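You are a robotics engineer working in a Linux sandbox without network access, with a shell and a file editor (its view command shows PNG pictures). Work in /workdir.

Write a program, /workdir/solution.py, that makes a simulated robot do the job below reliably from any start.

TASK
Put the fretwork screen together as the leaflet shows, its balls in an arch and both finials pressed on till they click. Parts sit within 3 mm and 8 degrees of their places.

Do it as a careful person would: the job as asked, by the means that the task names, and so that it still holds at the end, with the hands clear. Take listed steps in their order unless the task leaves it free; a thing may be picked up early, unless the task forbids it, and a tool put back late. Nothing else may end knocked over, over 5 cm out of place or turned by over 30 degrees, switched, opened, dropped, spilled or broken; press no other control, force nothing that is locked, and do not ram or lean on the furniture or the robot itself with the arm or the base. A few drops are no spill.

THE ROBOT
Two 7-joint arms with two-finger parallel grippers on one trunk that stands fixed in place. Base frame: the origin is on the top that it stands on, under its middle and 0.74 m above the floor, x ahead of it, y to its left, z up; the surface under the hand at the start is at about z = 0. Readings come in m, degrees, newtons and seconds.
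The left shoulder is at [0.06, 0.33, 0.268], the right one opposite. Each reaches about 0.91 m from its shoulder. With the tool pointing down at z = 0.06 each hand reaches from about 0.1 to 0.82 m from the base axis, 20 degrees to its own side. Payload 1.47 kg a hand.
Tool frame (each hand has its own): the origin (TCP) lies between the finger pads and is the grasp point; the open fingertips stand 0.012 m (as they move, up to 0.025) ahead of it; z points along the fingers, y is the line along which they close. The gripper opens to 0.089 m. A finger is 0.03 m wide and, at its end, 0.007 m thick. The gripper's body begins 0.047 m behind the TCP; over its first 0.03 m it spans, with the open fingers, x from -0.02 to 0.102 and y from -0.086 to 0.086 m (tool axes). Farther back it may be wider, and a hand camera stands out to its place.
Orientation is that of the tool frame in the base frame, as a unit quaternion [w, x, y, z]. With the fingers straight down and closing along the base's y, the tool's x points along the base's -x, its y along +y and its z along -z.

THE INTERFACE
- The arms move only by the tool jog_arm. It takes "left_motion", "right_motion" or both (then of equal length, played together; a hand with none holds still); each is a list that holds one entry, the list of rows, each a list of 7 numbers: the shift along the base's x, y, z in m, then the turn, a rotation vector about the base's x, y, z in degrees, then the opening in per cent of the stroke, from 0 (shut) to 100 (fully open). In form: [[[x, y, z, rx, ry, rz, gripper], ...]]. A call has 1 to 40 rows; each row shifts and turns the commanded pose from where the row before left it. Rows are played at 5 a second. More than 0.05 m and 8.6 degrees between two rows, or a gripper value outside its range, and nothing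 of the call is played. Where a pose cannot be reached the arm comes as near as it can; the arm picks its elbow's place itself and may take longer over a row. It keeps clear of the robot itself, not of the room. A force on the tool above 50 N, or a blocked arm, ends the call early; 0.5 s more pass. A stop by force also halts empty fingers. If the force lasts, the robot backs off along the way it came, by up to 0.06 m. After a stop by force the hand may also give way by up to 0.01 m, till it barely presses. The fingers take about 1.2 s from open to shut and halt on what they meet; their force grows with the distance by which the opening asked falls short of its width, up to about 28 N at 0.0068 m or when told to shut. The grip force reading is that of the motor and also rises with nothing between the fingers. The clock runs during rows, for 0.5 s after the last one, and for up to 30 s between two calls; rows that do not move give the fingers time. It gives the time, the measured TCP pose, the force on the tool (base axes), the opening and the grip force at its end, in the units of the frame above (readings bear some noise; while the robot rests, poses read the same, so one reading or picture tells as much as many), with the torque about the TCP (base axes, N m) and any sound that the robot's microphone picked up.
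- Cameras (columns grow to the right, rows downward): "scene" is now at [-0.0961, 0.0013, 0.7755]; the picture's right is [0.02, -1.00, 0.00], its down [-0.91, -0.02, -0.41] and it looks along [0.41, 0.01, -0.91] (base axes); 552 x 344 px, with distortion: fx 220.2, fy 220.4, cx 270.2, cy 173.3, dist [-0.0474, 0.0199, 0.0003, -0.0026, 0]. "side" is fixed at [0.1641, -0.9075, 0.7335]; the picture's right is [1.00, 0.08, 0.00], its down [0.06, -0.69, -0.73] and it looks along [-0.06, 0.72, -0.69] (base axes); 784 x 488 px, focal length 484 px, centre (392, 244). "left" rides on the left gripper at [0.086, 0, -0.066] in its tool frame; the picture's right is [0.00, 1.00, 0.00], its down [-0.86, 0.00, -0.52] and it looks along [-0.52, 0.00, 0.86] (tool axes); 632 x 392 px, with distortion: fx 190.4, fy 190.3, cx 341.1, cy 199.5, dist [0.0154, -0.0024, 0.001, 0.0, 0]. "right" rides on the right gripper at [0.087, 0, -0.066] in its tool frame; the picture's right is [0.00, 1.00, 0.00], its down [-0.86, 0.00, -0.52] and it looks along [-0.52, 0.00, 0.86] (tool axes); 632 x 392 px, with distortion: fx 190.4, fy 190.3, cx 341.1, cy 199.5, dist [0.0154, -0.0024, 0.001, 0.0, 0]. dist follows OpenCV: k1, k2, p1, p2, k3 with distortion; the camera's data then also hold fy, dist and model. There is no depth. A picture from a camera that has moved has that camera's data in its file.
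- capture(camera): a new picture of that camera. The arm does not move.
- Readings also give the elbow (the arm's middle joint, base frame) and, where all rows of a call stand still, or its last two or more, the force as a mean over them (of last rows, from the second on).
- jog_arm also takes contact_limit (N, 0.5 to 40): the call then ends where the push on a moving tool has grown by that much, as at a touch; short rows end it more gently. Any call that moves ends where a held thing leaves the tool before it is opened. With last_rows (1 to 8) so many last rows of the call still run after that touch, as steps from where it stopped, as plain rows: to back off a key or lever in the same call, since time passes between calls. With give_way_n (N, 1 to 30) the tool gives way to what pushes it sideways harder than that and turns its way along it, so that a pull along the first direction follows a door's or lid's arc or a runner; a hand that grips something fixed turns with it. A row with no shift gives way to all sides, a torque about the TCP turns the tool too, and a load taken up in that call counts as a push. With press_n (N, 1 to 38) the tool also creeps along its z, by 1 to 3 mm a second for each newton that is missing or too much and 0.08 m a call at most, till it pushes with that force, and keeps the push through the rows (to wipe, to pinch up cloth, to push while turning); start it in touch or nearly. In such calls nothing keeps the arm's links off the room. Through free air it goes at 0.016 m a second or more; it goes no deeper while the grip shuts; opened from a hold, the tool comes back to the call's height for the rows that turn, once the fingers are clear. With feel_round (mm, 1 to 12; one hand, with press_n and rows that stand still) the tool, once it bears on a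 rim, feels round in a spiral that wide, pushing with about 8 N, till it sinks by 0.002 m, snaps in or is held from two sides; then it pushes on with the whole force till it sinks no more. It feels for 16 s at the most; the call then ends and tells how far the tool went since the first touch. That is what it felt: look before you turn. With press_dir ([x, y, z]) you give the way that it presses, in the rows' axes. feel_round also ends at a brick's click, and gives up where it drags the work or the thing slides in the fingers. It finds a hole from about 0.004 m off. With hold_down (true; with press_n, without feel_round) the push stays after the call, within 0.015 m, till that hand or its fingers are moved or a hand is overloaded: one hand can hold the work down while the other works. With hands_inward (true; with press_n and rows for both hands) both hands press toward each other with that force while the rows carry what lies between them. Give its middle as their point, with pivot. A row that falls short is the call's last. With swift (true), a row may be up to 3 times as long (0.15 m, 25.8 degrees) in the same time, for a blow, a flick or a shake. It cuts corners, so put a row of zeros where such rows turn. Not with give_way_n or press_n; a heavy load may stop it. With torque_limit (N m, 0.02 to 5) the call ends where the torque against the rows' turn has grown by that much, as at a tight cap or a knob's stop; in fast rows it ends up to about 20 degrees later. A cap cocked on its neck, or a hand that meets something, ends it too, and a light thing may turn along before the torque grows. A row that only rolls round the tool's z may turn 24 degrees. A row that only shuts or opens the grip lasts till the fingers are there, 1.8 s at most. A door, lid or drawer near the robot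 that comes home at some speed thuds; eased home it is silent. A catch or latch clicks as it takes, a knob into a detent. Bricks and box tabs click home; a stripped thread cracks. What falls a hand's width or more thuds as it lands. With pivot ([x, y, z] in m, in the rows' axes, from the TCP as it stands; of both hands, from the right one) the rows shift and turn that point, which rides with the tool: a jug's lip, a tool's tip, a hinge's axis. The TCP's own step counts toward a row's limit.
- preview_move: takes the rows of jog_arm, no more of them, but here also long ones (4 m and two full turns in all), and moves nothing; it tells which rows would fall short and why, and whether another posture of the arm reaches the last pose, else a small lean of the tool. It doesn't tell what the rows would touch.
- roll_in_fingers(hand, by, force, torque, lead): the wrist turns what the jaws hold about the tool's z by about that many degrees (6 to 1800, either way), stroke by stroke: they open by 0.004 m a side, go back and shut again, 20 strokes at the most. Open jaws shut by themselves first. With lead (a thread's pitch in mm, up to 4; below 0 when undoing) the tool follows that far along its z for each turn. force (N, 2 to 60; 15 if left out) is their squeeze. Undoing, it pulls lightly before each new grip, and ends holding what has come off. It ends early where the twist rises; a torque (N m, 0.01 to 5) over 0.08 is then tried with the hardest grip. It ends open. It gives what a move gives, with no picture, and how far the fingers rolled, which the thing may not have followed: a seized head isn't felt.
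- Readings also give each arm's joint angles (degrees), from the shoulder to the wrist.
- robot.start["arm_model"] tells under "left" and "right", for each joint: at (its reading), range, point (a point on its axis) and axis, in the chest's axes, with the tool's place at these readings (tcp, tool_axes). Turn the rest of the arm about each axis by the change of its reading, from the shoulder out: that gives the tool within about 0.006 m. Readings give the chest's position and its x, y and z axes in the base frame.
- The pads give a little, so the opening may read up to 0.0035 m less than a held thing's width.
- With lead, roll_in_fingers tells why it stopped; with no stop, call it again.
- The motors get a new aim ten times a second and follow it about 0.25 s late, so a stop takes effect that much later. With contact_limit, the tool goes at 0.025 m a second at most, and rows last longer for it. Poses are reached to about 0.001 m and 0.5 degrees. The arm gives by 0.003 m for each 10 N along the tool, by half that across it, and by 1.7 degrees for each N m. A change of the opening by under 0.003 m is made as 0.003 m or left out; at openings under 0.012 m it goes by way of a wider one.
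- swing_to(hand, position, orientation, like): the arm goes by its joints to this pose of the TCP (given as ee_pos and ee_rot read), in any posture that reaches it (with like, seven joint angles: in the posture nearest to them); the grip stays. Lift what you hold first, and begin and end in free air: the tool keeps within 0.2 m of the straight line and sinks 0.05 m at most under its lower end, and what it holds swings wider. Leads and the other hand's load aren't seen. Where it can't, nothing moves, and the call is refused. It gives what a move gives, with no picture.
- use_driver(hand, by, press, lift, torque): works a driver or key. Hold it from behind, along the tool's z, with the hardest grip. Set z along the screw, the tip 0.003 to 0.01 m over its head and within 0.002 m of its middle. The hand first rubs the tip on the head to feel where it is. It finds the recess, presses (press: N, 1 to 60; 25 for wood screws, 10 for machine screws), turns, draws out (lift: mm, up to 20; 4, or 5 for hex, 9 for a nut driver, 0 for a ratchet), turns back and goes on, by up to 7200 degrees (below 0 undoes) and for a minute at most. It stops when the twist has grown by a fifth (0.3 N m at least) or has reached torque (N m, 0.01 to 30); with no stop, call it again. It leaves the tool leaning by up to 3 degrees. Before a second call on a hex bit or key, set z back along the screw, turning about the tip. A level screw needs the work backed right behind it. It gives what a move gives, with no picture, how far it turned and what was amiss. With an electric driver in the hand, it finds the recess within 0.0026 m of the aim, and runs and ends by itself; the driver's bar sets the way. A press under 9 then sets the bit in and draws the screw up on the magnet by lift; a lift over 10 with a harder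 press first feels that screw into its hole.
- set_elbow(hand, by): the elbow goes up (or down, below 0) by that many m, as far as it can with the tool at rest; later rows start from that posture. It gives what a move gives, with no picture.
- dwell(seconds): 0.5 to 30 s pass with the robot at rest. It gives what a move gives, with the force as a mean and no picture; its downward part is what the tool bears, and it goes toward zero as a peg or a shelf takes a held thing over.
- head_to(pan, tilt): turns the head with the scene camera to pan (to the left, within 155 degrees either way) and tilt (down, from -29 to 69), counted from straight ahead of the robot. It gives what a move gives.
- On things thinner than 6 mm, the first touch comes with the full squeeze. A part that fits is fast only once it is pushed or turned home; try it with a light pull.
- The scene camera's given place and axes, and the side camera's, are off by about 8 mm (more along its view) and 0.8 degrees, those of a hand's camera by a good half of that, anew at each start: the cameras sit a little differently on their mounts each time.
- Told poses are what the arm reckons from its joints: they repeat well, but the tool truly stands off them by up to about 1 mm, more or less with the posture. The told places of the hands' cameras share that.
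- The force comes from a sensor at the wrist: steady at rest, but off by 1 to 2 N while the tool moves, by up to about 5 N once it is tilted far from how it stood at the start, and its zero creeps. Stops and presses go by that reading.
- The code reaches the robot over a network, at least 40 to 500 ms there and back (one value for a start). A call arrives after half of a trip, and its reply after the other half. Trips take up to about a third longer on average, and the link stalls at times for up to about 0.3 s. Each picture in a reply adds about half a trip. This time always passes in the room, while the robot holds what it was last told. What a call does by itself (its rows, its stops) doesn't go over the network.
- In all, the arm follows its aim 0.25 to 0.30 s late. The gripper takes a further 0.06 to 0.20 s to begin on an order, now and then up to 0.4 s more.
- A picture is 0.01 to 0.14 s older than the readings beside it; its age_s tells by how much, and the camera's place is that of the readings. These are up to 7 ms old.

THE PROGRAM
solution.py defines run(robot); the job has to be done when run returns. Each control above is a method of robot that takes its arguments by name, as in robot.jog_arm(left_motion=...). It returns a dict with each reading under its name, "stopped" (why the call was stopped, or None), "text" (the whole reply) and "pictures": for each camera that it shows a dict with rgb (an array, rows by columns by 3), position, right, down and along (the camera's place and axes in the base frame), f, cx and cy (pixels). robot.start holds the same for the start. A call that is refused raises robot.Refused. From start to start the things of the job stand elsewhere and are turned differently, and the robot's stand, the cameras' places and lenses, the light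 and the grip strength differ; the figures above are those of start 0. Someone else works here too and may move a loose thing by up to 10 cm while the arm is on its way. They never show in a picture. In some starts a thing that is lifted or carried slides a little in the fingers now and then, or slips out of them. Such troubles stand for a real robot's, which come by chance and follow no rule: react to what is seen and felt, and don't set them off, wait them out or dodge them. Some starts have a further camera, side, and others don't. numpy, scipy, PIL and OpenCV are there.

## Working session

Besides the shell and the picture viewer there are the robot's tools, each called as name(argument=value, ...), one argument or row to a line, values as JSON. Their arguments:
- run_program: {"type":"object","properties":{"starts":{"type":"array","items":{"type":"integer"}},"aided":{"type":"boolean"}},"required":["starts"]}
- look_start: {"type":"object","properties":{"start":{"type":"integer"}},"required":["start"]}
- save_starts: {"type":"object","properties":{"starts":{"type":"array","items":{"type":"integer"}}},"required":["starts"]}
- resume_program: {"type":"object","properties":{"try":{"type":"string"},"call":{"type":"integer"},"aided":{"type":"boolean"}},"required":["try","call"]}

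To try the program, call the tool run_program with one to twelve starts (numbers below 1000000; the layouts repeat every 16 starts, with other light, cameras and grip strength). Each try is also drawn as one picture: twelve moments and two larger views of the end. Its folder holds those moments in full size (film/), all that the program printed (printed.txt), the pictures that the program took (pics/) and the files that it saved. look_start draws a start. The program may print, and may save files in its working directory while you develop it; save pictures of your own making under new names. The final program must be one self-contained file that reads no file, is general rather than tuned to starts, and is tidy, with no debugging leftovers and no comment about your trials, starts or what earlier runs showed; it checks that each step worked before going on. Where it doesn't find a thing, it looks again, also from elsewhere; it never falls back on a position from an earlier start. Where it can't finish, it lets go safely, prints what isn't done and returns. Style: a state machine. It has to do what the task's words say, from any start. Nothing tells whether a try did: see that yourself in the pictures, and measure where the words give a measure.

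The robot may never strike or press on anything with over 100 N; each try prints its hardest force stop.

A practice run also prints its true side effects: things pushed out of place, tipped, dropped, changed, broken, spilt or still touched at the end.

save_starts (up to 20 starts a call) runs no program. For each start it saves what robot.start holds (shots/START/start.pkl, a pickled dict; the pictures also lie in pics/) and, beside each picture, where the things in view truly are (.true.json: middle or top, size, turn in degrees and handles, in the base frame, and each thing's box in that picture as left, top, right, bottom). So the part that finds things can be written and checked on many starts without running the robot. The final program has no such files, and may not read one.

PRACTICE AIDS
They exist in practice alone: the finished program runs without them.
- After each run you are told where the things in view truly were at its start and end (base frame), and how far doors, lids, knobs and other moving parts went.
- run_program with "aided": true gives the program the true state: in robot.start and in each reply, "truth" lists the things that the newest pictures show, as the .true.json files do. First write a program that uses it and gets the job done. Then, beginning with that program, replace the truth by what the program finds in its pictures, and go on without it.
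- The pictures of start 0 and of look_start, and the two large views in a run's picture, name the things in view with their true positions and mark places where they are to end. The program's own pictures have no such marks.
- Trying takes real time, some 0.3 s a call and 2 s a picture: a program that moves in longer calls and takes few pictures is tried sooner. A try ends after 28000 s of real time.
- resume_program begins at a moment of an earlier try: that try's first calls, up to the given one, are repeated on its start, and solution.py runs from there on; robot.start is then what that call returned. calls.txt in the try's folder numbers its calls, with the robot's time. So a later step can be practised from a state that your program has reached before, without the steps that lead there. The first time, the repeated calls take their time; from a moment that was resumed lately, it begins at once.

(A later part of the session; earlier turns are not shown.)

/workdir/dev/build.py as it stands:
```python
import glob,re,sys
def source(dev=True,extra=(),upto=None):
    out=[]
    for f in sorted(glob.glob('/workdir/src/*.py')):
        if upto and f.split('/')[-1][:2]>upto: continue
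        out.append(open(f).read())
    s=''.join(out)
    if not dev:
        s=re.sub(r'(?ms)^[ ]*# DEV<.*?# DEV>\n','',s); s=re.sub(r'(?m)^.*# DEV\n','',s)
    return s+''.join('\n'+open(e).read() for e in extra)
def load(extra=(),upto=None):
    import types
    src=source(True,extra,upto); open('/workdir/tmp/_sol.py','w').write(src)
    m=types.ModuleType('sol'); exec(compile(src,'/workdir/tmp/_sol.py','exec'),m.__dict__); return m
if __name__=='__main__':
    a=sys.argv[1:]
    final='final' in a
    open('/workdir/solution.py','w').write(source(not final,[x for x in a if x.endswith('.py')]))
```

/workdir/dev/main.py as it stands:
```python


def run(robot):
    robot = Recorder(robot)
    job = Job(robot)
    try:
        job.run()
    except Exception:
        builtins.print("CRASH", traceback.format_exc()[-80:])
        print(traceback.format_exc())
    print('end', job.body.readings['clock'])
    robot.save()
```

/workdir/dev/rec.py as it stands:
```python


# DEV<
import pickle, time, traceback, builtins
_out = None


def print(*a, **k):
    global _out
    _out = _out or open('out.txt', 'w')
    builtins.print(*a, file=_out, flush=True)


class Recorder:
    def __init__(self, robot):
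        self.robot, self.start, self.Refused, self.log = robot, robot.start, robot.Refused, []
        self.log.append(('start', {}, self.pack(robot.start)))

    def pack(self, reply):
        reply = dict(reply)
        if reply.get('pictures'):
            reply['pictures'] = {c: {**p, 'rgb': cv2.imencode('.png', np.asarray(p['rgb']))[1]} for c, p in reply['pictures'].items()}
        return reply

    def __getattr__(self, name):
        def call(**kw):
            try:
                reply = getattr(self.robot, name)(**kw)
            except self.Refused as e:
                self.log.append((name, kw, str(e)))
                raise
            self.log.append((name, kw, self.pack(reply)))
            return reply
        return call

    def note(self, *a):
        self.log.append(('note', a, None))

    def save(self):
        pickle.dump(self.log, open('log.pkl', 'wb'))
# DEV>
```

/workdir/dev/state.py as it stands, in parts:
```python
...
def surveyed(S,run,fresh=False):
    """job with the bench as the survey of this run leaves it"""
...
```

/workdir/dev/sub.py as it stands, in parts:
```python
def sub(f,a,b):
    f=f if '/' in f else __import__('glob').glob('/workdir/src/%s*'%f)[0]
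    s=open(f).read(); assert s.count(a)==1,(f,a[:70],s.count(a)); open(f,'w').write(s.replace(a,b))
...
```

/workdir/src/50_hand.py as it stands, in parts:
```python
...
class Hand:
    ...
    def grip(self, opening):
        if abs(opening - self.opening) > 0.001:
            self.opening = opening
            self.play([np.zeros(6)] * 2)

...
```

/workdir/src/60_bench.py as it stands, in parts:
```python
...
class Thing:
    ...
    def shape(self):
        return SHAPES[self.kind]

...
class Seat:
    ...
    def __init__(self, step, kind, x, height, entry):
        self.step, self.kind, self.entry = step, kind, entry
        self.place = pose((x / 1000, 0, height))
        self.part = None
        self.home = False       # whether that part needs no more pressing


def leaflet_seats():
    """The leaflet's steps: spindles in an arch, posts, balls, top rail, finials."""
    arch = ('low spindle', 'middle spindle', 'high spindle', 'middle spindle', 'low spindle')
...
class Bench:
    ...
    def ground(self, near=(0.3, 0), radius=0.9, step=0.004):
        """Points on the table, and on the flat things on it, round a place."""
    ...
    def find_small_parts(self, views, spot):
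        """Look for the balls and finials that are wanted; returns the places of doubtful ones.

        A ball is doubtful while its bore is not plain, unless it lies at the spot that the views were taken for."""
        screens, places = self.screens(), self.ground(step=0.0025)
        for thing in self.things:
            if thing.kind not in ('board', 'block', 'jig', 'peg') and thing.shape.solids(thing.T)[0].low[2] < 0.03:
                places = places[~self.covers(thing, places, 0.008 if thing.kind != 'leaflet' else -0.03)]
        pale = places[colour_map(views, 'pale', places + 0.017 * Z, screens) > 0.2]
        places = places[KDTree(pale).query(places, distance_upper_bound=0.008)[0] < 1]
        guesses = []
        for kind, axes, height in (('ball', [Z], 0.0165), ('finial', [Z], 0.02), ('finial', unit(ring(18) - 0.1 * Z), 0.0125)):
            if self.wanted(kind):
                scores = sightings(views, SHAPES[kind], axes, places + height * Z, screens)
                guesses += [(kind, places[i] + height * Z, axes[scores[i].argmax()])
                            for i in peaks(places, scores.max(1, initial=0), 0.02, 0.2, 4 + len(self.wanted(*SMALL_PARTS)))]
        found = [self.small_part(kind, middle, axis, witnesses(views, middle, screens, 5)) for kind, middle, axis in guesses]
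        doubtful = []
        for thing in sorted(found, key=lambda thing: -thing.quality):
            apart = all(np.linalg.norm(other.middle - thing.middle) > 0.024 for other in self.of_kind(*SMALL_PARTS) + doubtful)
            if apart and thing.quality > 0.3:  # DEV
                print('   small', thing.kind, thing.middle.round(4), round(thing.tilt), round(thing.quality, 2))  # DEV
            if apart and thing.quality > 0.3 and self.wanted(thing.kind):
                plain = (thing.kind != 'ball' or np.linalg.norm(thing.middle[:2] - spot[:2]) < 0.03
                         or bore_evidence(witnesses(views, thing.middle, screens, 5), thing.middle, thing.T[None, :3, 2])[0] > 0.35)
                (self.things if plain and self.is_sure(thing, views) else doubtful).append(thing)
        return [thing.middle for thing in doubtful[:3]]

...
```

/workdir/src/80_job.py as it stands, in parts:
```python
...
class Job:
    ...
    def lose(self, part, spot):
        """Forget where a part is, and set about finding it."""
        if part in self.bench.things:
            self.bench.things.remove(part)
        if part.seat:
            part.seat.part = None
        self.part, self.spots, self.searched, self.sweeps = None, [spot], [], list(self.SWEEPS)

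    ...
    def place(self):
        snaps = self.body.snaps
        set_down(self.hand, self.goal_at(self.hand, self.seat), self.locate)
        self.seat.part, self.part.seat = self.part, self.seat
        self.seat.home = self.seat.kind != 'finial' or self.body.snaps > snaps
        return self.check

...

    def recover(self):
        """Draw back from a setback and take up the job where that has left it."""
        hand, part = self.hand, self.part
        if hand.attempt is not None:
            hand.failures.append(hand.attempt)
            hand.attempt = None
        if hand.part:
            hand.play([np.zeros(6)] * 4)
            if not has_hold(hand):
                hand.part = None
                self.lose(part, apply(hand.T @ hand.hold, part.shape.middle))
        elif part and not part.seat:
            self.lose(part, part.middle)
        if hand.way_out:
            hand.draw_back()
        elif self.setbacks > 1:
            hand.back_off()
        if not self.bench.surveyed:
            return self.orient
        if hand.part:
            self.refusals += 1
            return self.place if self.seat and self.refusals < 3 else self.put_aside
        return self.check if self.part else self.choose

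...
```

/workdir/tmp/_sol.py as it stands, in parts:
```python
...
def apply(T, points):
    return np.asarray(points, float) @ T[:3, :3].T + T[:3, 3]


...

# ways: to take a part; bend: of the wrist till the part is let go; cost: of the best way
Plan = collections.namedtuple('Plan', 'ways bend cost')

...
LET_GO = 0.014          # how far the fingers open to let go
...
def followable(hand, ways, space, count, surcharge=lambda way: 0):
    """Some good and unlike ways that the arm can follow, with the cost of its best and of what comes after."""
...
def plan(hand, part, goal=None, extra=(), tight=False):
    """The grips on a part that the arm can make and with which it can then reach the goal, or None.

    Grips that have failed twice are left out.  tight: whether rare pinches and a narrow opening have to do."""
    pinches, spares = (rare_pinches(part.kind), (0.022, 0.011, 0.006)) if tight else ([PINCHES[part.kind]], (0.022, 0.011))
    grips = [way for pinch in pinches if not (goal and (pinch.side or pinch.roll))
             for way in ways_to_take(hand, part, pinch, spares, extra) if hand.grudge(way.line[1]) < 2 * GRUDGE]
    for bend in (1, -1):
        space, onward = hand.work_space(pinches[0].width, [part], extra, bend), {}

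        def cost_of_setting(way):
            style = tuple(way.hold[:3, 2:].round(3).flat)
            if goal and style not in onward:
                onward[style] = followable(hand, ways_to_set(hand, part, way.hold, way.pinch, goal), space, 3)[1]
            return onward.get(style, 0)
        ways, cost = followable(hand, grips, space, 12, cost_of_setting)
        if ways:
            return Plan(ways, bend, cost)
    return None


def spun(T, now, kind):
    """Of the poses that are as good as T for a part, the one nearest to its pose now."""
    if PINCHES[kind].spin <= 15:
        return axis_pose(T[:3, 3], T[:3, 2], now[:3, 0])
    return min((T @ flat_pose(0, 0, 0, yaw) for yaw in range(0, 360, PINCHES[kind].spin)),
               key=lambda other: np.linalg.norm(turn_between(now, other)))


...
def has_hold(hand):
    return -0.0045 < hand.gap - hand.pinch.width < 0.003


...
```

```bash
cd /workdir; cat src/40_find.py; diff tmp/src_029/60_bench.py src/60_bench.py; cat dev/state.py; cat dev/sub.py
```

```text
# ----------------------------------------------------------------------------- finding things

def lattice(*ranges):
    """Points on a grid; each range is (first, last, step) or one number."""
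    return np.stack(np.meshgrid(*(np.arange(*r) if np.ndim(r) else [r] for r in ranges), indexing='ij'), -1)


def colour_votes(views, colour, points, solids=()):
    """How many views show the colour at each point, and how many show the point at all."""
    votes, counts = np.zeros((2,) + points.shape[:-1])
    for view in views:
        pixels, shown = view.project(points)
        if len(solids):
            shown &= ~hidden(view.eye, points.reshape(-1, 3), solids).reshape(shown.shape)
        votes += shown * sample(view.masks[colour], pixels)
        counts += shown
    return votes, counts


def colour_map(views, colour, points, solids=()):
    """1 where the views agree on the colour, -1 where they agree on another, 0 where none sees."""
    votes, counts = colour_votes(views, colour, points, solids)
    return ((2 * votes - counts) / np.maximum(counts, 1)).astype(np.float32)


def table_edges(views):
    """The far, left and right edge, each as a pose whose x points off the table, and whether it is a wall."""
    best = (-np.inf, None)
    for tilt in range(-5, 6):
        total, edges = 0, []
        for yaw, width in ((0, 0.45), (90, 0.25), (-90, 0.25)):
            frame = flat_pose(0.25, 0, 0, yaw + tilt)
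            points = apply(frame, lattice((0.1, 1.0, 0.004), (-width, width, 0.015), 0)[:, :, 0])
            (wall, counts), (floor, _) = (colour_votes(views, colour, points) for colour in ('wall', 'pale'))
            table = np.cumsum(((counts - 3 * wall - 2 * floor) / np.maximum(counts, 1)).mean(1) - 0.01)
            i = int(table.argmax())
            total += 2 * table[i] - table[max(i - 8, 0)] - table[min(i + 8, len(table) - 1)]
            edges.append(frame @ pose(X * (0.102 + 0.004 * i)))
        best = max(best, (total, edges), key=lambda item: item[0])
    beyond = lattice((0.03, 0.15, 0.01), (-0.4, 0.4, 0.015), 0)
    return [(edge, colour_votes(views, 'pale', apply(edge, beyond))[0].sum()
             <= 0.25 * colour_votes(views, 'wall', apply(edge, beyond))[0].sum()) for edge in best[1]]


def plank_poses(views, colour, half, count, solids=(), near=(0.3, 0), radius=0.9):
    """Likely places of a flat box of a colour, the best first; half: half its length and width, its height."""
    step, reach = 0.005, np.linalg.norm(half[:2]) + 0.02
    span = radius + reach
    points = lattice((max(near[0] - span, -0.15), min(near[0] + span, 0.7), step),
                     (max(near[1] - span, -0.9), min(near[1] + span, 0.9), step), half[2])[:, :, 0]
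    seen = colour_map(views, colour, points, solids)
    patch = lattice((-reach, reach, step), (-reach, reach, step), 0)[:, :, 0]
    yaws, scores = np.arange(0, 180, 3), []
    for yaw in yaws:
        beyond = (np.abs(patch @ turn(Z * yaw)) - half)[..., :2].max(-1)
        inside, round_it = beyond < 0, (beyond > 0.003) & (beyond < 0.016)
        scores.append(cv2.filter2D(seen, -1, (inside / inside.sum() - 0.6 * round_it / round_it.sum()).astype(np.float32),
                                   borderType=cv2.BORDER_CONSTANT))
    best, turns, poses = np.max(scores, 0), np.argmax(scores, 0), []
    best[np.linalg.norm(points[..., :2] - near[:2], axis=-1) > radius] = -2
    for _ in range(count):
        cell = np.unravel_index(best.argmax(), best.shape)
        T = flat_pose(*points[cell][:2], 0, yaws[turns[cell]])
        poses.append((float(best[cell]), T))
        best[np.all(np.abs(apply(inverse(T), points))[..., :2] < np.add(half[:2], 0.015), -1)] = -2
    return poses


def leaflet_pose(views, near=(0.46, 0), span=(0.16, 0.6), step=0.008):
    """The leaflet leans back on the far half of the table: a plain page against the wall."""
    page, best = SHAPES['leaflet'], (-np.inf, None)
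    up = lattice((-1, 1.01, 0.2), 1, 0).reshape(-1, 3)
    sides = lattice((-1, 1.1, 2), (-0.9, 0.95, 0.2), 0).reshape(-1, 3)
    rim, out = np.vstack([up, sides, -up]) * page.high, np.vstack([up * Y, sides * X, -up * Y])
    places = lattice(*((at - by, at + by, step) for at, by in zip(near, span)),
                     page.high[1] * np.sin(np.radians(LEAFLET_SLOPE))).reshape(-1, 1, 3)
    for yaw in np.arange(-15, 16, 375 * step):
        R, scores = turn(Z * (yaw - 90)) @ turn(X * LEAFLET_SLOPE), 0
        for view in views:
            (inner, shown), (outer, _) = (view.project(places + (rim + s * step * out) @ R.T) for s in (-1, 1))
            contrast = sample(view.masks['plain'], inner) - sample(view.masks['plain'], outer)
            edge = (sample(view.flow(1.2), (inner + outer) / 2) * doubled(unit(outer - inner))).sum(-1)
            scores = scores + (shown * (contrast + edge)).mean(1)
        best = max(best, (scores.max(), pose(places[scores.argmax(), 0], R)), key=lambda item: item[0])
    return best[1]


def witnesses(views, point, solids=(), count=4):
    """The nearest views that show a point and what is round it."""
    around = point + 0.015 * np.vstack([ring(6), Z])
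    clear = [view for view in views if view.project(around)[1].all() and hidden(view.eye, around, solids).sum() < 3]
    return sorted(clear, key=lambda view: np.linalg.norm(view.eye - point) / view.focal[0])[:count]


def sightings(views, shape, axes, places, solids=()):
    """How clearly the views show a shape's outline with its middle at each place and along each axis."""
    scores = np.zeros((len(places), len(axes)))
    tiles = np.floor(places[:, :2] / 0.04) @ [1, 1000]
    for tile in np.unique(tiles):
        members = tiles == tile
        middle = places[members].mean(0)
        chosen = witnesses(views, middle, solids)
        for view in chosen:
            shifts = (view.project(places[members])[0] - view.project(middle)[0])[:, None]
            flow = view.flow(1.0 if np.linalg.norm(view.eye - middle) > 0.22 else 2.0)
            for i, axis in enumerate(axes):
                _, pixels, normals, kinds = view.edges(shape, inverse(view.T) @ shape.centred(middle, axis))
                pixels, normals = pixels[kinds == SMOOTH][::2], normals[kinds == SMOOTH][::2]
                if len(pixels) > 5:
                    edge = (sample(flow, pixels + shifts) * doubled(normals)).sum(-1)
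                    inside = sample(view.masks[shape.colour], pixels - 2.5 * normals + shifts)
                    scores[members, i] += (edge * (0.3 + 0.7 * inside)).mean(1) / (len(chosen) + 0.3)
    return scores


def peaks(places, scores, apart, least, count):
    """Indices of the best scores whose places lie apart."""
    scores, found = scores.copy(), []
    while len(found) < count and len(scores) and scores.max() > least:
        found.append(int(scores.argmax()))
        scores[np.linalg.norm((places - places[found[-1]])[:, :2], axis=1) < apart] = -np.inf
    return found


@functools.cache
def dome(step):
    """Directions from straight up to level, some degrees apart."""
    return np.vstack([np.cos(tilt) * Z + np.sin(tilt) * ring(max(1, int(360 / step * np.sin(tilt))))
                      for tilt in np.radians(np.arange(0, 91, step))])


def bore_evidence(views, centre, axes):
    """How plainly the views show the rim of a ball's bore, darker within, at the ends of each axis."""
    frames = np.swapaxes([axis_pose(centre, axis)[:3, :3] for axis in axes], 1, 2)
    evidence, weight = np.zeros((2, len(axes)))
    for view, end in itertools.product(views, (1, -1)):
        within, rim, beyond = (centre + (radius * ring(16) + end * 0.016 * Z) @ frames for radius in (0.0045, 0.0068, 0.0091))
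        inner, middle, outer = (view.project(points)[0] for points in (within, rim, beyond))
        light = np.log(np.maximum(view.colours[..., 0], 0.02))
        along = unit(np.roll(middle, 1, 1) - np.roll(middle, -1, 1))
        edge = np.maximum(-(sample(view.flow(1.0), middle) * doubled(along)).sum(-1), 0)
        contrast = np.tanh((sample(light, outer) - sample(light, inner)) / 0.3)
        facing = ramp((unit(view.eye - rim) * unit(rim - centre)).sum(-1), 0.05, 0.35) * ramp(end * axes @ unit(view.eye - centre), 0.1, 0.6)[:, None]
        evidence += (facing * (0.2 + edge) * contrast).mean(1)
        weight += facing.mean(1)
    return evidence / (weight + 0.3)


def true_bore(views, centre, axis):
    """The bore of a ball: along the expected axis, unless another shows much more plainly."""
    axes = np.vstack([axis, dome(6)])
    evidence = bore_evidence(views, centre, axes)
    best = axes[evidence.argmax()]
    print(f'   bore off {angle(best * np.sign(best @ axis), axis):.0f} best {evidence.max():.2f} expected {evidence[np.abs(axes @ axis) > 0.97].max():.2f}')  # DEV
    return best * np.sign(best @ axis) if evidence.max() > max(evidence[np.abs(axes @ axis) > 0.97].max() + 0.25, 0.55) else axis


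def stray_red(views, points, known, solids):
    """Those of the points at which the views show something red that is none of the known red solids."""
    points = points[colour_votes(views, 'red', points)[0] > 1.5]
    ayes, noes = np.zeros((2, len(points)))
    for view in views:
        pixels, shown = view.project(points)
        shown &= ~hidden(view.eye, points, solids)
        red = sample(view.masks['red'], pixels)
        ayes += shown * red * ~hidden(view.eye, points + 3 * unit(points - view.eye), known)
        noes += shown * (1 - red)
    return points[(ayes > 1.5) & (ayes > 2.5 * noes)]


def sticks_among(points, length, count):
    """Straight runs of points, the fullest first, each as its two ends."""
    random, runs = np.random.default_rng(0), []
    while len(runs) < count and len(points) > 12:
        best = np.zeros(len(points), bool)
        for a, b in points[random.integers(len(points), size=(600, 2))]:
            if 0.03 < np.linalg.norm(b - a) < length:
                offsets = points - (a + b) / 2
                run = (np.linalg.norm(np.cross(offsets, unit(b - a)), axis=1) < 0.016) & (np.abs(offsets @ unit(b - a)) < 0.7 * length)
                best = max(best, run, key=np.sum)
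        if best.sum() < 12:
            break
        middle = points[best].mean(0)
        axis = np.linalg.svd(points[best] - middle, full_matrices=False)[2][0]
        along = (points[best] - middle) @ axis
        runs.append((middle + along.min() * axis, middle + along.max() * axis))
        points = points[~best]
    return runs


def upright_places(views, places, count, solids=()):
    """At which of the places something red stands upright."""
    for heights in ((0.09,), (0.04, 0.07, 0.1, 0.125, 0.15)):
        votes, counts = colour_votes(views, 'red', places[:, None] + np.outer(heights, Z), solids)
        scores = votes.sum(1) / (counts.sum(1) + 0.5 * len(heights))
        places, scores = places[scores > 0.3], scores[scores > 0.3]
    tops = [(np.linalg.norm(places - places[i], axis=1) < 0.025) & (scores > 0.85 * scores[i]) for i in peaks(places, scores, 0.04, 0.55, count)]
    return np.array([places[top].mean(0) for top in tops])
10a11
> FLAT_THINGS = ('board', 'block', 'jig', 'bottom rail', 'top rail')
131c132
<         """Points on the table, and on the boards that lie on it, round a place."""
---
>         """Points on the table, and on the flat things on it, round a place."""
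136,137c137,138
<         for thing in self.of_kind('board', 'block', 'jig'):
<             points[self.covers(thing, points), 2] = thing.shape.high[2]
---
>         for thing in sorted(self.of_kind(*FLAT_THINGS), key=lambda thing: thing.middle[2]):
>             points[self.covers(thing, points), 2] = thing.middle[2] + thing.shape.high[2] / 2
from data import *
import os,io,contextlib
def surveyed(S,run,fresh=False):
    """job with the bench as the survey of this run leaves it"""
    d='/workdir/runs/'+run; log=loadlog(d); cache='/workdir/tmp/sv_%s.pkl'%run
    class R(Fake):
        def note(s,*a): pass
    job=S.Job(R(log)); B=job.bench
    if fresh or not os.path.exists(cache):
        b,head,views,truth=survey_views(S,d); rail=coarse_rail(S,head)
        f=S.Fit(S.SHAPES['bottom rail'],S.plank_poses(views[:4],'red',S.SHAPES['bottom rail'].high,1,near=rail[:3,3],radius=.032)[0][1],views[:4],(8,8,.3,.1,.1,3),.012)
        T=f.T@S.flat_pose(0,0,0,180*(f.T[1,0]<0)); B.put('bottom rail',T); B.put('jig',T); B.edges=[(e,w,0) for e,w in S.table_edges(views)]
        B.put('leaflet',S.leaflet_pose([head])); B.put('leaflet',S.leaflet_pose(views,B.of_kind('leaflet')[0].T[:2,3],(.045,.04),.003))
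        with contextlib.redirect_stdout(io.StringIO()): B.review(views)
        pickle.dump(([(t.kind,t.T) for t in B.things],B.edges),open(cache,'wb')); job.views=views
    things,B.edges=pickle.load(open(cache,'rb')); B.things=[S.Thing(*t) for t in things]; B.surveyed=True
    for h in job.body.hands: h.rail=B.rail.T
    return job
def build_up(S,job,step):
    B=job.bench
    for seat in B.seats:
        if seat.step<step:
            p=B.loose(seat.kind)[0]; p.T=B.rail.T@seat.place; p.seat=seat; seat.part=p; seat.home=True
def at(S,run,call):
    """job with the bench and readings as at the last 'choose' before this call"""
    log=loadlog('/workdir/runs/'+run)
    class R(Fake):
        def note(s,*a): pass
        def preview_move(s,**k): return {'text':''}
    job=S.Job(R(log)); B=job.bench; n=0; note=None; truth={}
    for name,kw,r in log[1:]:
        if name=='note':
            if kw[0]=='correction': job.body.hands[kw[1]=='right'].correction=kw[2]
            if kw[0]=='bench' and sum(k[0] in S.PART_KINDS for k in kw[1])==15: note=kw
            continue
        n+=1
        if n>call: break
        if isinstance(r,dict): job.body.readings.update({k:v for k,v in r.items() if k!='pictures'})
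    B.things=[]; B.edges=note[2]; B.surveyed=True
    for kind,T,seat in note[1]:
        t=S.Thing(kind,T); B.things.append(t)
        if seat is not None: t.seat=B.seats[seat]; t.seat.part=t; t.seat.home=True
    for h in job.body.hands: h.rail=B.rail.T
    return job
def views_at(S,run,calls):
    """the hand views of these calls"""
    log=loadlog('/workdir/runs/'+run); b=S.Body(Fake(log),S.Bench()); n=0; out=[]
    for c in ('scene','left','right'): b.view(c,b.robot.start['pictures'][c])
    for name,kw,r in log[1:]:
        if name=='note':
            if kw[0]=='correction': h=b.hands[kw[1]=='right']; h.correction=kw[2]; h.wobble=(.6,.1)
            continue
        n+=1
        if n>max(calls): break
        if isinstance(r,str): continue
        if name=='capture':
            c=kw['camera']
            if c!='scene' and (n in calls or n<45):
                pic=unpack(r)['pictures'][c]; b.robot.capture=lambda camera,pic=pic:{'pictures':{camera:pic}}; v=b.hands[c=='right'].look(); v.truth=r.get('truth',[])
                if n in calls: out.append(v)
        else: b.readings.update(r)
    return out
def sub(f,a,b):
    f=f if '/' in f else __import__('glob').glob('/workdir/src/%s*'%f)[0]
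    s=open(f).read(); assert s.count(a)==1,(f,a[:70],s.count(a)); open(f,'w').write(s.replace(a,b))
def between(f,a,z,b):
    """replace from a up to (not including) z"""
    f=f if '/' in f else __import__('glob').glob('/workdir/src/%s*'%f)[0]
    s=open(f).read(); assert s.count(a)==1,(f,a[:70],s.count(a)); i=s.index(a); j=s.index(z,i+len(a)) if z else len(s); open(f,'w').write(s[:i]+b+s[j:])
```

```bash
cd /workdir; cat src/50_hand.py
```

```text
# ----------------------------------------------------------------------------- the robot

REST = np.array([-12, -47, 0, 55, 0, 50, 0])
LINE_OF_SIGHT = 11      # degrees from the fingers' direction to the middle of the picture's free part
GRUDGE = 120            # the cost of one failure


def rows_along(line):
    return [np.r_[b[:3, 3] - a[:3, 3], turn_between(a, b)] for a, b in zip(line, line[1:])]


def remounted(views, correction):
    """The views of a hand, given this correction to the told place of its camera."""
    for view in views:
        view.T = view.told @ correction
    return views


class Body:
    """The robot with its latest readings, its two hands and its head."""

    def __init__(self, robot, bench):
        self.robot, self.readings = robot, dict(robot.start)
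        self.hands = [Hand(self, side, bench) for side in ('left', 'right')]
        self.whites = {}
        self.snaps = 0          # how many have been heard

    def call(self, control, **arguments):
        reply = getattr(self.robot, control)(**arguments)
        self.readings.update(reply)
        self.snaps += any(sound in str(reply.get('heard')) for sound in ('snap', 'click'))
        if reply.get('heard'):  # DEV
            print('   heard', reply['heard'])  # DEV
        return reply

    def view(self, camera, picture=None, T=None):
        picture = picture or self.robot.capture(camera=camera)['pictures'][camera]
        view = View(picture, camera_pose(picture) if T is None else T, (8, 0.8) if T is None else (0.6, 0.1))
        view.hide(np.vstack([hand.spheres() for hand in self.hands]))
        known = self.whites.setdefault(camera, [])
        known.append(view.table_colour())
        view.balance(np.median([white for white, _ in sorted(known, key=lambda item: -item[1])[:len(known) // 2 + 1]], 0))
        return view


class Hand:
    """One arm with its gripper and camera."""

    def __init__(self, body, side, bench):
        self.body, self.side, self.bench = body, side, bench
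        self.arm = Arm(side, body.readings)
        self.opening = STROKE
        self.part = None                # what it holds
        self.hold = np.eye(4)           # the pose of that part in the tool frame
        self.pinch = None               # where on the part the fingers are
        self.rail = None                # the bottom rail as this hand has measured it
        self.attempt = None             # the pose at which it is trying to work
        self.failures = []              # such poses at which it went wrong
        self.way_out = None             # in a tight spot: the pose to draw back to, and the opening to let go with
        self.told_mount = inverse(self.T) @ camera_pose(body.readings['pictures'][side])
        self.correction = np.eye(4)     # from the camera's told place to its true one

    def reading(self, name):
        return np.array(self.body.readings[f'{self.side}_{name}'], float)

    @property
    def T(self):
        return pose(self.reading('ee_pos'), Rotation.from_quat(np.roll(self.reading('ee_rot'), -1)).as_matrix())

    @property
    def posture(self):
        return self.reading('joint angles')

    @property
    def gap(self):
        return float(self.reading('finger_gap'))

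    @property
    def mount(self):
        return self.told_mount @ self.correction

    @property
    def load(self):
        return None if self.part is None else moved_spheres(self.hold, self.part.shape.spheres())

    @property
    def bend(self):
        """The side to which the wrist has to stay bent; an empty hand is free."""
        return 0 if self.part is None else np.sign(self.posture[5])

    @property
    def other(self):
        return next(hand for hand in self.body.hands if hand is not self)

    def spheres(self):
        centres, radii = self.arm.spheres(self.posture, gripper_spheres(self.gap))
        return np.column_stack([centres[0], radii])

    def space(self):
        """Where the arm may go as it is, with what it holds."""
        tool = gripper_spheres(self.gap)
        tool = tool if self.part is None else np.vstack([tool, self.load])
        return Space(self.arm, tool, self.bench.solids(), self.other.spheres(), self.bend)

    def work_space(self, gap, without=(), extra=(), bend=0):
        """Where the bare arm may go with its fingers at a gap, once the other arm rests."""
        centres, radii = self.other.arm.spheres(REST * self.other.arm.signs, gripper_spheres(STROKE))
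        return Space(self.arm, gripper_spheres(gap), self.bench.solids(without) + list(extra),
                     np.column_stack([centres[0], radii]), bend or self.bend)

    def grudge(self, T):
        """The cost of trying again much as before."""
        return GRUDGE * sum(distance(T, bad) < 0.03 and np.linalg.norm(turn_between(T, bad)) < 35 for bad in self.failures)

    # --- moving

    def motion(self, rows):
        """Rows of shifts and turns as the robot takes them, with the fingers left as they are."""
        opening = float(np.clip(100 * self.opening / STROKE, 0, 100))
        return {f'{self.side}_motion': [[[*map(float, row), opening] for row in rows]]}

    def play(self, rows, **options):
        """Play rows of shifts and turns; returns why they were stopped, if they were."""
        for first in range(0, len(rows), 40):
            reply = self.body.call('jog_arm', **self.motion(rows[first:first + 40]), **options)
            if reply['stopped']:
                print('   stopped:', reply['stopped'], self.T[:3, 3].round(4), self.reading('wrist_force'))  # DEV
                return reply['stopped']
        return None

    def jog(self, *poses, pace=0.03, settle=0, **options):
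        """Move along straight lines through the poses, by pace a row at the most and with a halt at each corner."""
        rows = []
        for leg in zip([self.T, *poses], poses):
            rows += [np.zeros(6)] * bool(rows) + rows_along(line_through(leg, pace, min(8.0, 280 * pace)))
        return self.play(rows + [np.zeros(6)] * settle, **options)

    def would_follow(self, poses):
        """Whether the controller, which keeps the robot clear of itself, would jog through the poses."""
        reply = self.body.robot.preview_move(**self.motion(rows_along(line_through([self.T, *poses], 0.1, 45))[:40]))
        print('   preview:', reply['text'][:200]) if 'short' in reply['text'] or len(self.body.robot.log) < 60 else None  # DEV
        return f'{self.side} hand would fall short' not in reply

    def move(self, *poses, **options):
        """A jog through free air."""
        stop = self.jog(*poses, **options)
        if stop or distance(self.T, poses[-1]) > 0.008:
            raise Setback(f'the {self.side} hand did not get through: {stop or "it fell short"}')

    def trim(self, T, tolerance=0.0004):
        """Take out what a move has missed of a pose."""
        for _ in range(2):
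            if distance(self.T, T) > tolerance or np.linalg.norm(turn_between(self.T, T)) > 600 * tolerance:
                self.jog(T, pace=0.01, settle=1)

    def grip(self, opening):
        if abs(opening - self.opening) > 0.001:
            self.opening = opening
            self.play([np.zeros(6)] * 2)

    def swing(self, posture, space):
        """Go to a posture by the joints, planning anew if the arm strays; False if there is no way."""
        for _ in range(3):
            for step in space.route(self.posture, posture) or ():
                T = self.arm.tool(step)
                try:
                    reply = self.body.call('swing_to', hand=self.side, position=T[:3, 3].tolist(), like=step.tolist(),
                                           orientation=np.roll(Rotation.from_matrix(T[:3, :3]).as_quat(), 1).tolist())
                except self.body.robot.Refused:
                    print('   swing refused', step.round())  # DEV
                    return False
                if reply['stopped']:
                    raise Setback(f'the {self.side} arm was stopped: {reply["stopped"]}')
                if np.array_equal(step, posture):
                    return True
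                if np.abs(self.posture - step).max() > 12:
                    break
            else:
                break
        return False

    def rest(self):
        posture = REST * self.arm.signs
        for _ in range(3):
            if np.abs(self.posture - posture).max() < 15 or self.swing(posture, self.space()):
                return
            self.back_off()
        raise Setback(f'no clear way for the {self.side} arm to its rest')

    def draw_back(self):
        """Leave a tight spot by the way out that was noted on the way in."""
        if self.way_out:
            (T, opening), self.way_out = self.way_out, None
            if opening:
                self.grip(opening)
            if self.jog(T, pace=0.008, settle=1):
                raise Setback(f'the {self.side} hand was stopped as it drew back')

    def back_off(self, length=0.05):
        """Leave a tight spot by the straight way that is clearest."""
        space, back = self.space(), -self.T[:3, 2]
        ways = [back, Z, unit(back + Z), *unit(ring(6) + Z), *ring(6)]
        goals = [shifted(self.T, length * way) for way in ways]
        gaps = [space.tool_gaps(line_through([self.T, goal], 0.008)[1:]).mean() - 0.0005 * i
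                + min(space.line_gap(self.posture, [self.T, goal], False), 0) for i, goal in enumerate(goals)]
        self.jog(goals[int(np.argmax(gaps))], pace=0.005, contact_limit=12)

    def jog_cost(self, poses, line, space, approach):
        """The cost for the arm of a jog through the poses and on along a line; infinite if
        the joints cannot do it, and None if something is in the way that a higher jog may miss."""
        travel = self.arm.follow(self.posture, line_through([self.T, *poses], 0.024, 12))[0]
        if not np.all(self.arm.slack(travel) > 3) or np.abs(np.diff(travel, axis=0)).max() > 25:
            return np.inf
        gaps = space.gaps(travel, False)
        if gaps.min() <= min(0.004, gaps[0] - 0.001):
            return None
        onward = self.arm.follow(travel[-1], line_through(line))[0]
        if not np.all(self.arm.slack(onward) > 3) or approach.gaps(onward, False).min() <= 0:
            return np.inf
        return 0.6 * space.effort(travel[1:], travel[:-1]).sum() + approach.strain(onward, approach.gaps(onward, False)).max()

    def jog_way(self, line, space, approach):
        """The first clear jog to the start of a line that can then go on along it: (cost, poses) or None."""
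        if np.linalg.norm(turn_between(self.T, line[0])) < 170:
            for poses in space.arches(self.T, line[0]):
                cost = self.jog_cost(poses, line, space, approach)
                if cost is not None:
                    return (cost, poses) if np.isfinite(cost) else None
        return None

    def jog_to(self, line, space, approach):
        """Jog to the start of a line, low down if there is a load; False if there is no way."""
        jog = self.jog_way(line, space, approach)
        if not jog:
            return False
        low = self.part and distance(self.T, line[0]) > 0.1 and space.low_way(self.T, line[0])
        ways = [low] if low and (self.jog_cost(low, line, space, approach) or np.inf) < jog[0] + 150 else []
        for poses in ways + [jog[1]]:
            if self.would_follow(poses):
                self.move(*poses, pace=0.045 if self.part is None else 0.03, settle=1)
                return True
        return False

    def go(self, choices, approach=None, patience=6):
        """Go to the start of the best of some lines of poses, given as (cost, line); returns its index.

        approach is the space in which the line itself will be followed."""
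        space, ways = self.space(), []
        approach = approach or space
        for tried, i in enumerate(np.argsort([cost for cost, _ in choices], kind='stable')[:60]):
            cost, line = choices[i]
            if len(ways) > 2 and (tried >= patience or cost + 40 > min(way[0] for way in ways)):
                break
            jog = self.jog_way(line, space, approach)
            if jog:
                ways.append((cost + jog[0], i, None))
            if not jog or jog[0] > 150:
                postures = approach.postures_for(line, self.posture) or approach.postures_for(line, REST * self.arm.signs)
                ways += [(cost + effort + (80 if self.part is None else 200), i, posture) for effort, posture in postures[:2]]
        for _, i, posture in sorted(ways, key=lambda way: way[0])[:8]:
            line = choices[i][1]
            if self.jog_to(line, space, approach) if posture is None else space.gaps(posture)[0] > 0 and self.swing(posture, space):
                if len(line) == 1 or (approach.line_gap(self.posture, line, False) > -0.003 and self.would_follow(line[1:])):
                    return i
                self.failures.append(line[1])
        self.failures += [line[1] for _, line in choices if len(line) > 1]
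        raise Setback(f'the {self.side} hand cannot get there')

    # --- looking

    def look(self):
        view = self.body.view(self.side, T=self.T @ self.mount)
        view.tool, view.told = self.T, self.T @ self.told_mount
        return view

    def steady_look(self):
        self.play([np.zeros(6)])
        return self.look()

    def viewpoint(self, target, reach, yaw, tilt):
        """The tool pose whose camera sees the target from a distance, tilted from straight down towards yaw."""
        R = tool_axes(yaw, tilt - LINE_OF_SIGHT)
        sight = np.sin(np.radians(tilt)) * heading(yaw) - np.cos(np.radians(tilt)) * Z
        return pose(target - reach * sight - R @ self.mount[:3, 3], R)

    def look_at(self, target, reach, yaw, tilt):
        """Take a picture of a point from as near the wished viewpoint as the arm gets with a free line of sight."""
        space = self.space()
        options = [(abs(a) + 3 * abs(b) + 400 * (r - 1), self.viewpoint(target, reach * r, yaw + a, tilt + b))
                   for a in range(-180, 180, 20) for b in (0, -15, 15) for r in (1, 1.2, 1.45)]
        poses = np.array([T for _, T in options])
        eyes = (poses @ self.mount)[:, :3, 3]
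        screens = [solid for solid in self.bench.screens() + COLUMNS if solid.distances(target) > 0.004]
        usable = (space.tool_gaps(poses) > 0.015) & ~hidden(target, eyes, screens)
        self.go([(3 * cost, [T]) for (cost, T), good in zip(options, usable) if good], patience=3)
        return self.steady_look()
```

```bash
cd /workdir/dev; cat > /tmp/e.py <<'EOF'
from sub import *
sub('60',"if thing.kind not in ('board', 'block', 'jig', 'peg') and","if thing.kind not in (*FLAT_THINGS, 'peg') and")
sub('60',"""        self.home = False       # whether that part needs no more pressing
""","""        self.home = False       # whether that part needs no more pressing

    def receive(self, part, clicked=False):
        self.part, part.seat, self.home = part, self, clicked or self.kind != 'finial'
""")
sub('80',"""        self.seat.part, self.part.seat = self.part, self.seat
        self.seat.home = self.seat.kind != 'finial' or self.body.snaps > snaps
""","""        self.seat.receive(self.part, self.body.snaps > snaps)
""")
sub('80',"""            if not has_hold(hand):
                hand.part = None
                self.lose(part, apply(hand.T @ hand.hold, part.shape.middle))
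""","""            if not has_hold(hand):
                self.note_drop()
""")
sub('80',"""    def recover(self):
""","""    def note_drop(self):
        \"\"\"The part has left the fingers; from right over its seat it may have dropped in, which is then checked.\"\"\"
        hand, part = self.hand, self.part
        hand.part, part.T = None, hand.T @ hand.hold
        hand.grip(hand.pinch.width + LET_GO)
        if self.seat and np.linalg.norm((hand.rail @ self.seat.place - part.T)[:2, 3]) < 0.015:
            part.T = spun(hand.rail @ self.seat.place, part.T, part.kind)
            self.bench.things.append(part)
            self.seat.receive(part)
        else:
            self.lose(part, part.middle)

    def recover(self):
""")
sub('70',"""# ways: to take a part; bend: of the wrist till the part is let go; cost: of the best way
Plan = collections.namedtuple('Plan', 'ways bend cost')""","""# ways: to take a part; bend: of the wrist till the part is let go
Plan = collections.namedtuple('Plan', 'ways bend')""")
sub('70',"""        ways, cost = followable(hand, grips, space, 12, cost_of_setting)
        if ways:
            return Plan(ways, bend, cost)""","""        ways = followable(hand, grips, space, 12, cost_of_setting)[0]
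        if ways:
            return Plan(ways, bend)""")
EOF
python3 - < /tmp/e.py; cd ..; python3 dev/build.py dev/rec.py dev/main.py; cd dev; cat > /tmp/t.py <<'EOF'
import sys; sys.path.insert(0,'/workdir/dev')
import build, time, collections
from state import *
S=build.load()
for run in ['029_start3','029_start13','029_start16','029_start39']:
    t=time.time()
    job=surveyed(S,run,fresh=True); B=job.bench
    g=B.ground()
    print(run, collections.Counter(t.kind for t in B.things).most_common(), sorted(set(g[:,2].round(3))), round(time.time()-t))
EOF
python3 /tmp/t.py
```

```text
029_start3 [('peg', 7), ('ball', 5), ('low spindle', 2), ('middle spindle', 2), ('post', 2), ('finial', 2), ('bottom rail', 1), ('jig', 1), ('leaflet', 1), ('high spindle', 1), ('block', 1), ('top rail', 1), ('board', 1)] [np.float64(0.0), np.float64(0.012), np.float64(0.018), np.float64(0.026), np.float64(0.028)] 40
029_start13 [('peg', 7), ('ball', 5), ('low spindle', 2), ('middle spindle', 2), ('post', 2), ('finial', 2), ('bottom rail', 1), ('jig', 1), ('leaflet', 1), ('high spindle', 1), ('block', 1), ('top rail', 1), ('board', 1)] [np.float64(0.0), np.float64(0.012), np.float64(0.018), np.float64(0.026), np.float64(0.028)] 47
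029_start16 [('peg', 7), ('ball', 5), ('low spindle', 2), ('middle spindle', 2), ('post', 2), ('finial', 2), ('bottom rail', 1), ('jig', 1), ('leaflet', 1), ('high spindle', 1), ('block', 1), ('top rail', 1), ('board', 1)] [np.float64(0.0), np.float64(0.012), np.float64(0.018), np.float64(0.026), np.float64(0.028)] 43
029_start39 [('peg', 7), ('ball', 5), ('post', 2), ('low spindle', 2), ('middle spindle', 2), ('finial', 2), ('bottom rail', 1), ('jig', 1), ('leaflet', 1), ('high spindle', 1), ('block', 1), ('top rail', 1), ('board', 1)] [np.float64(0.0), np.float64(0.012), np.float64(0.018), np.float64(0.026), np.float64(0.028)] 42
```

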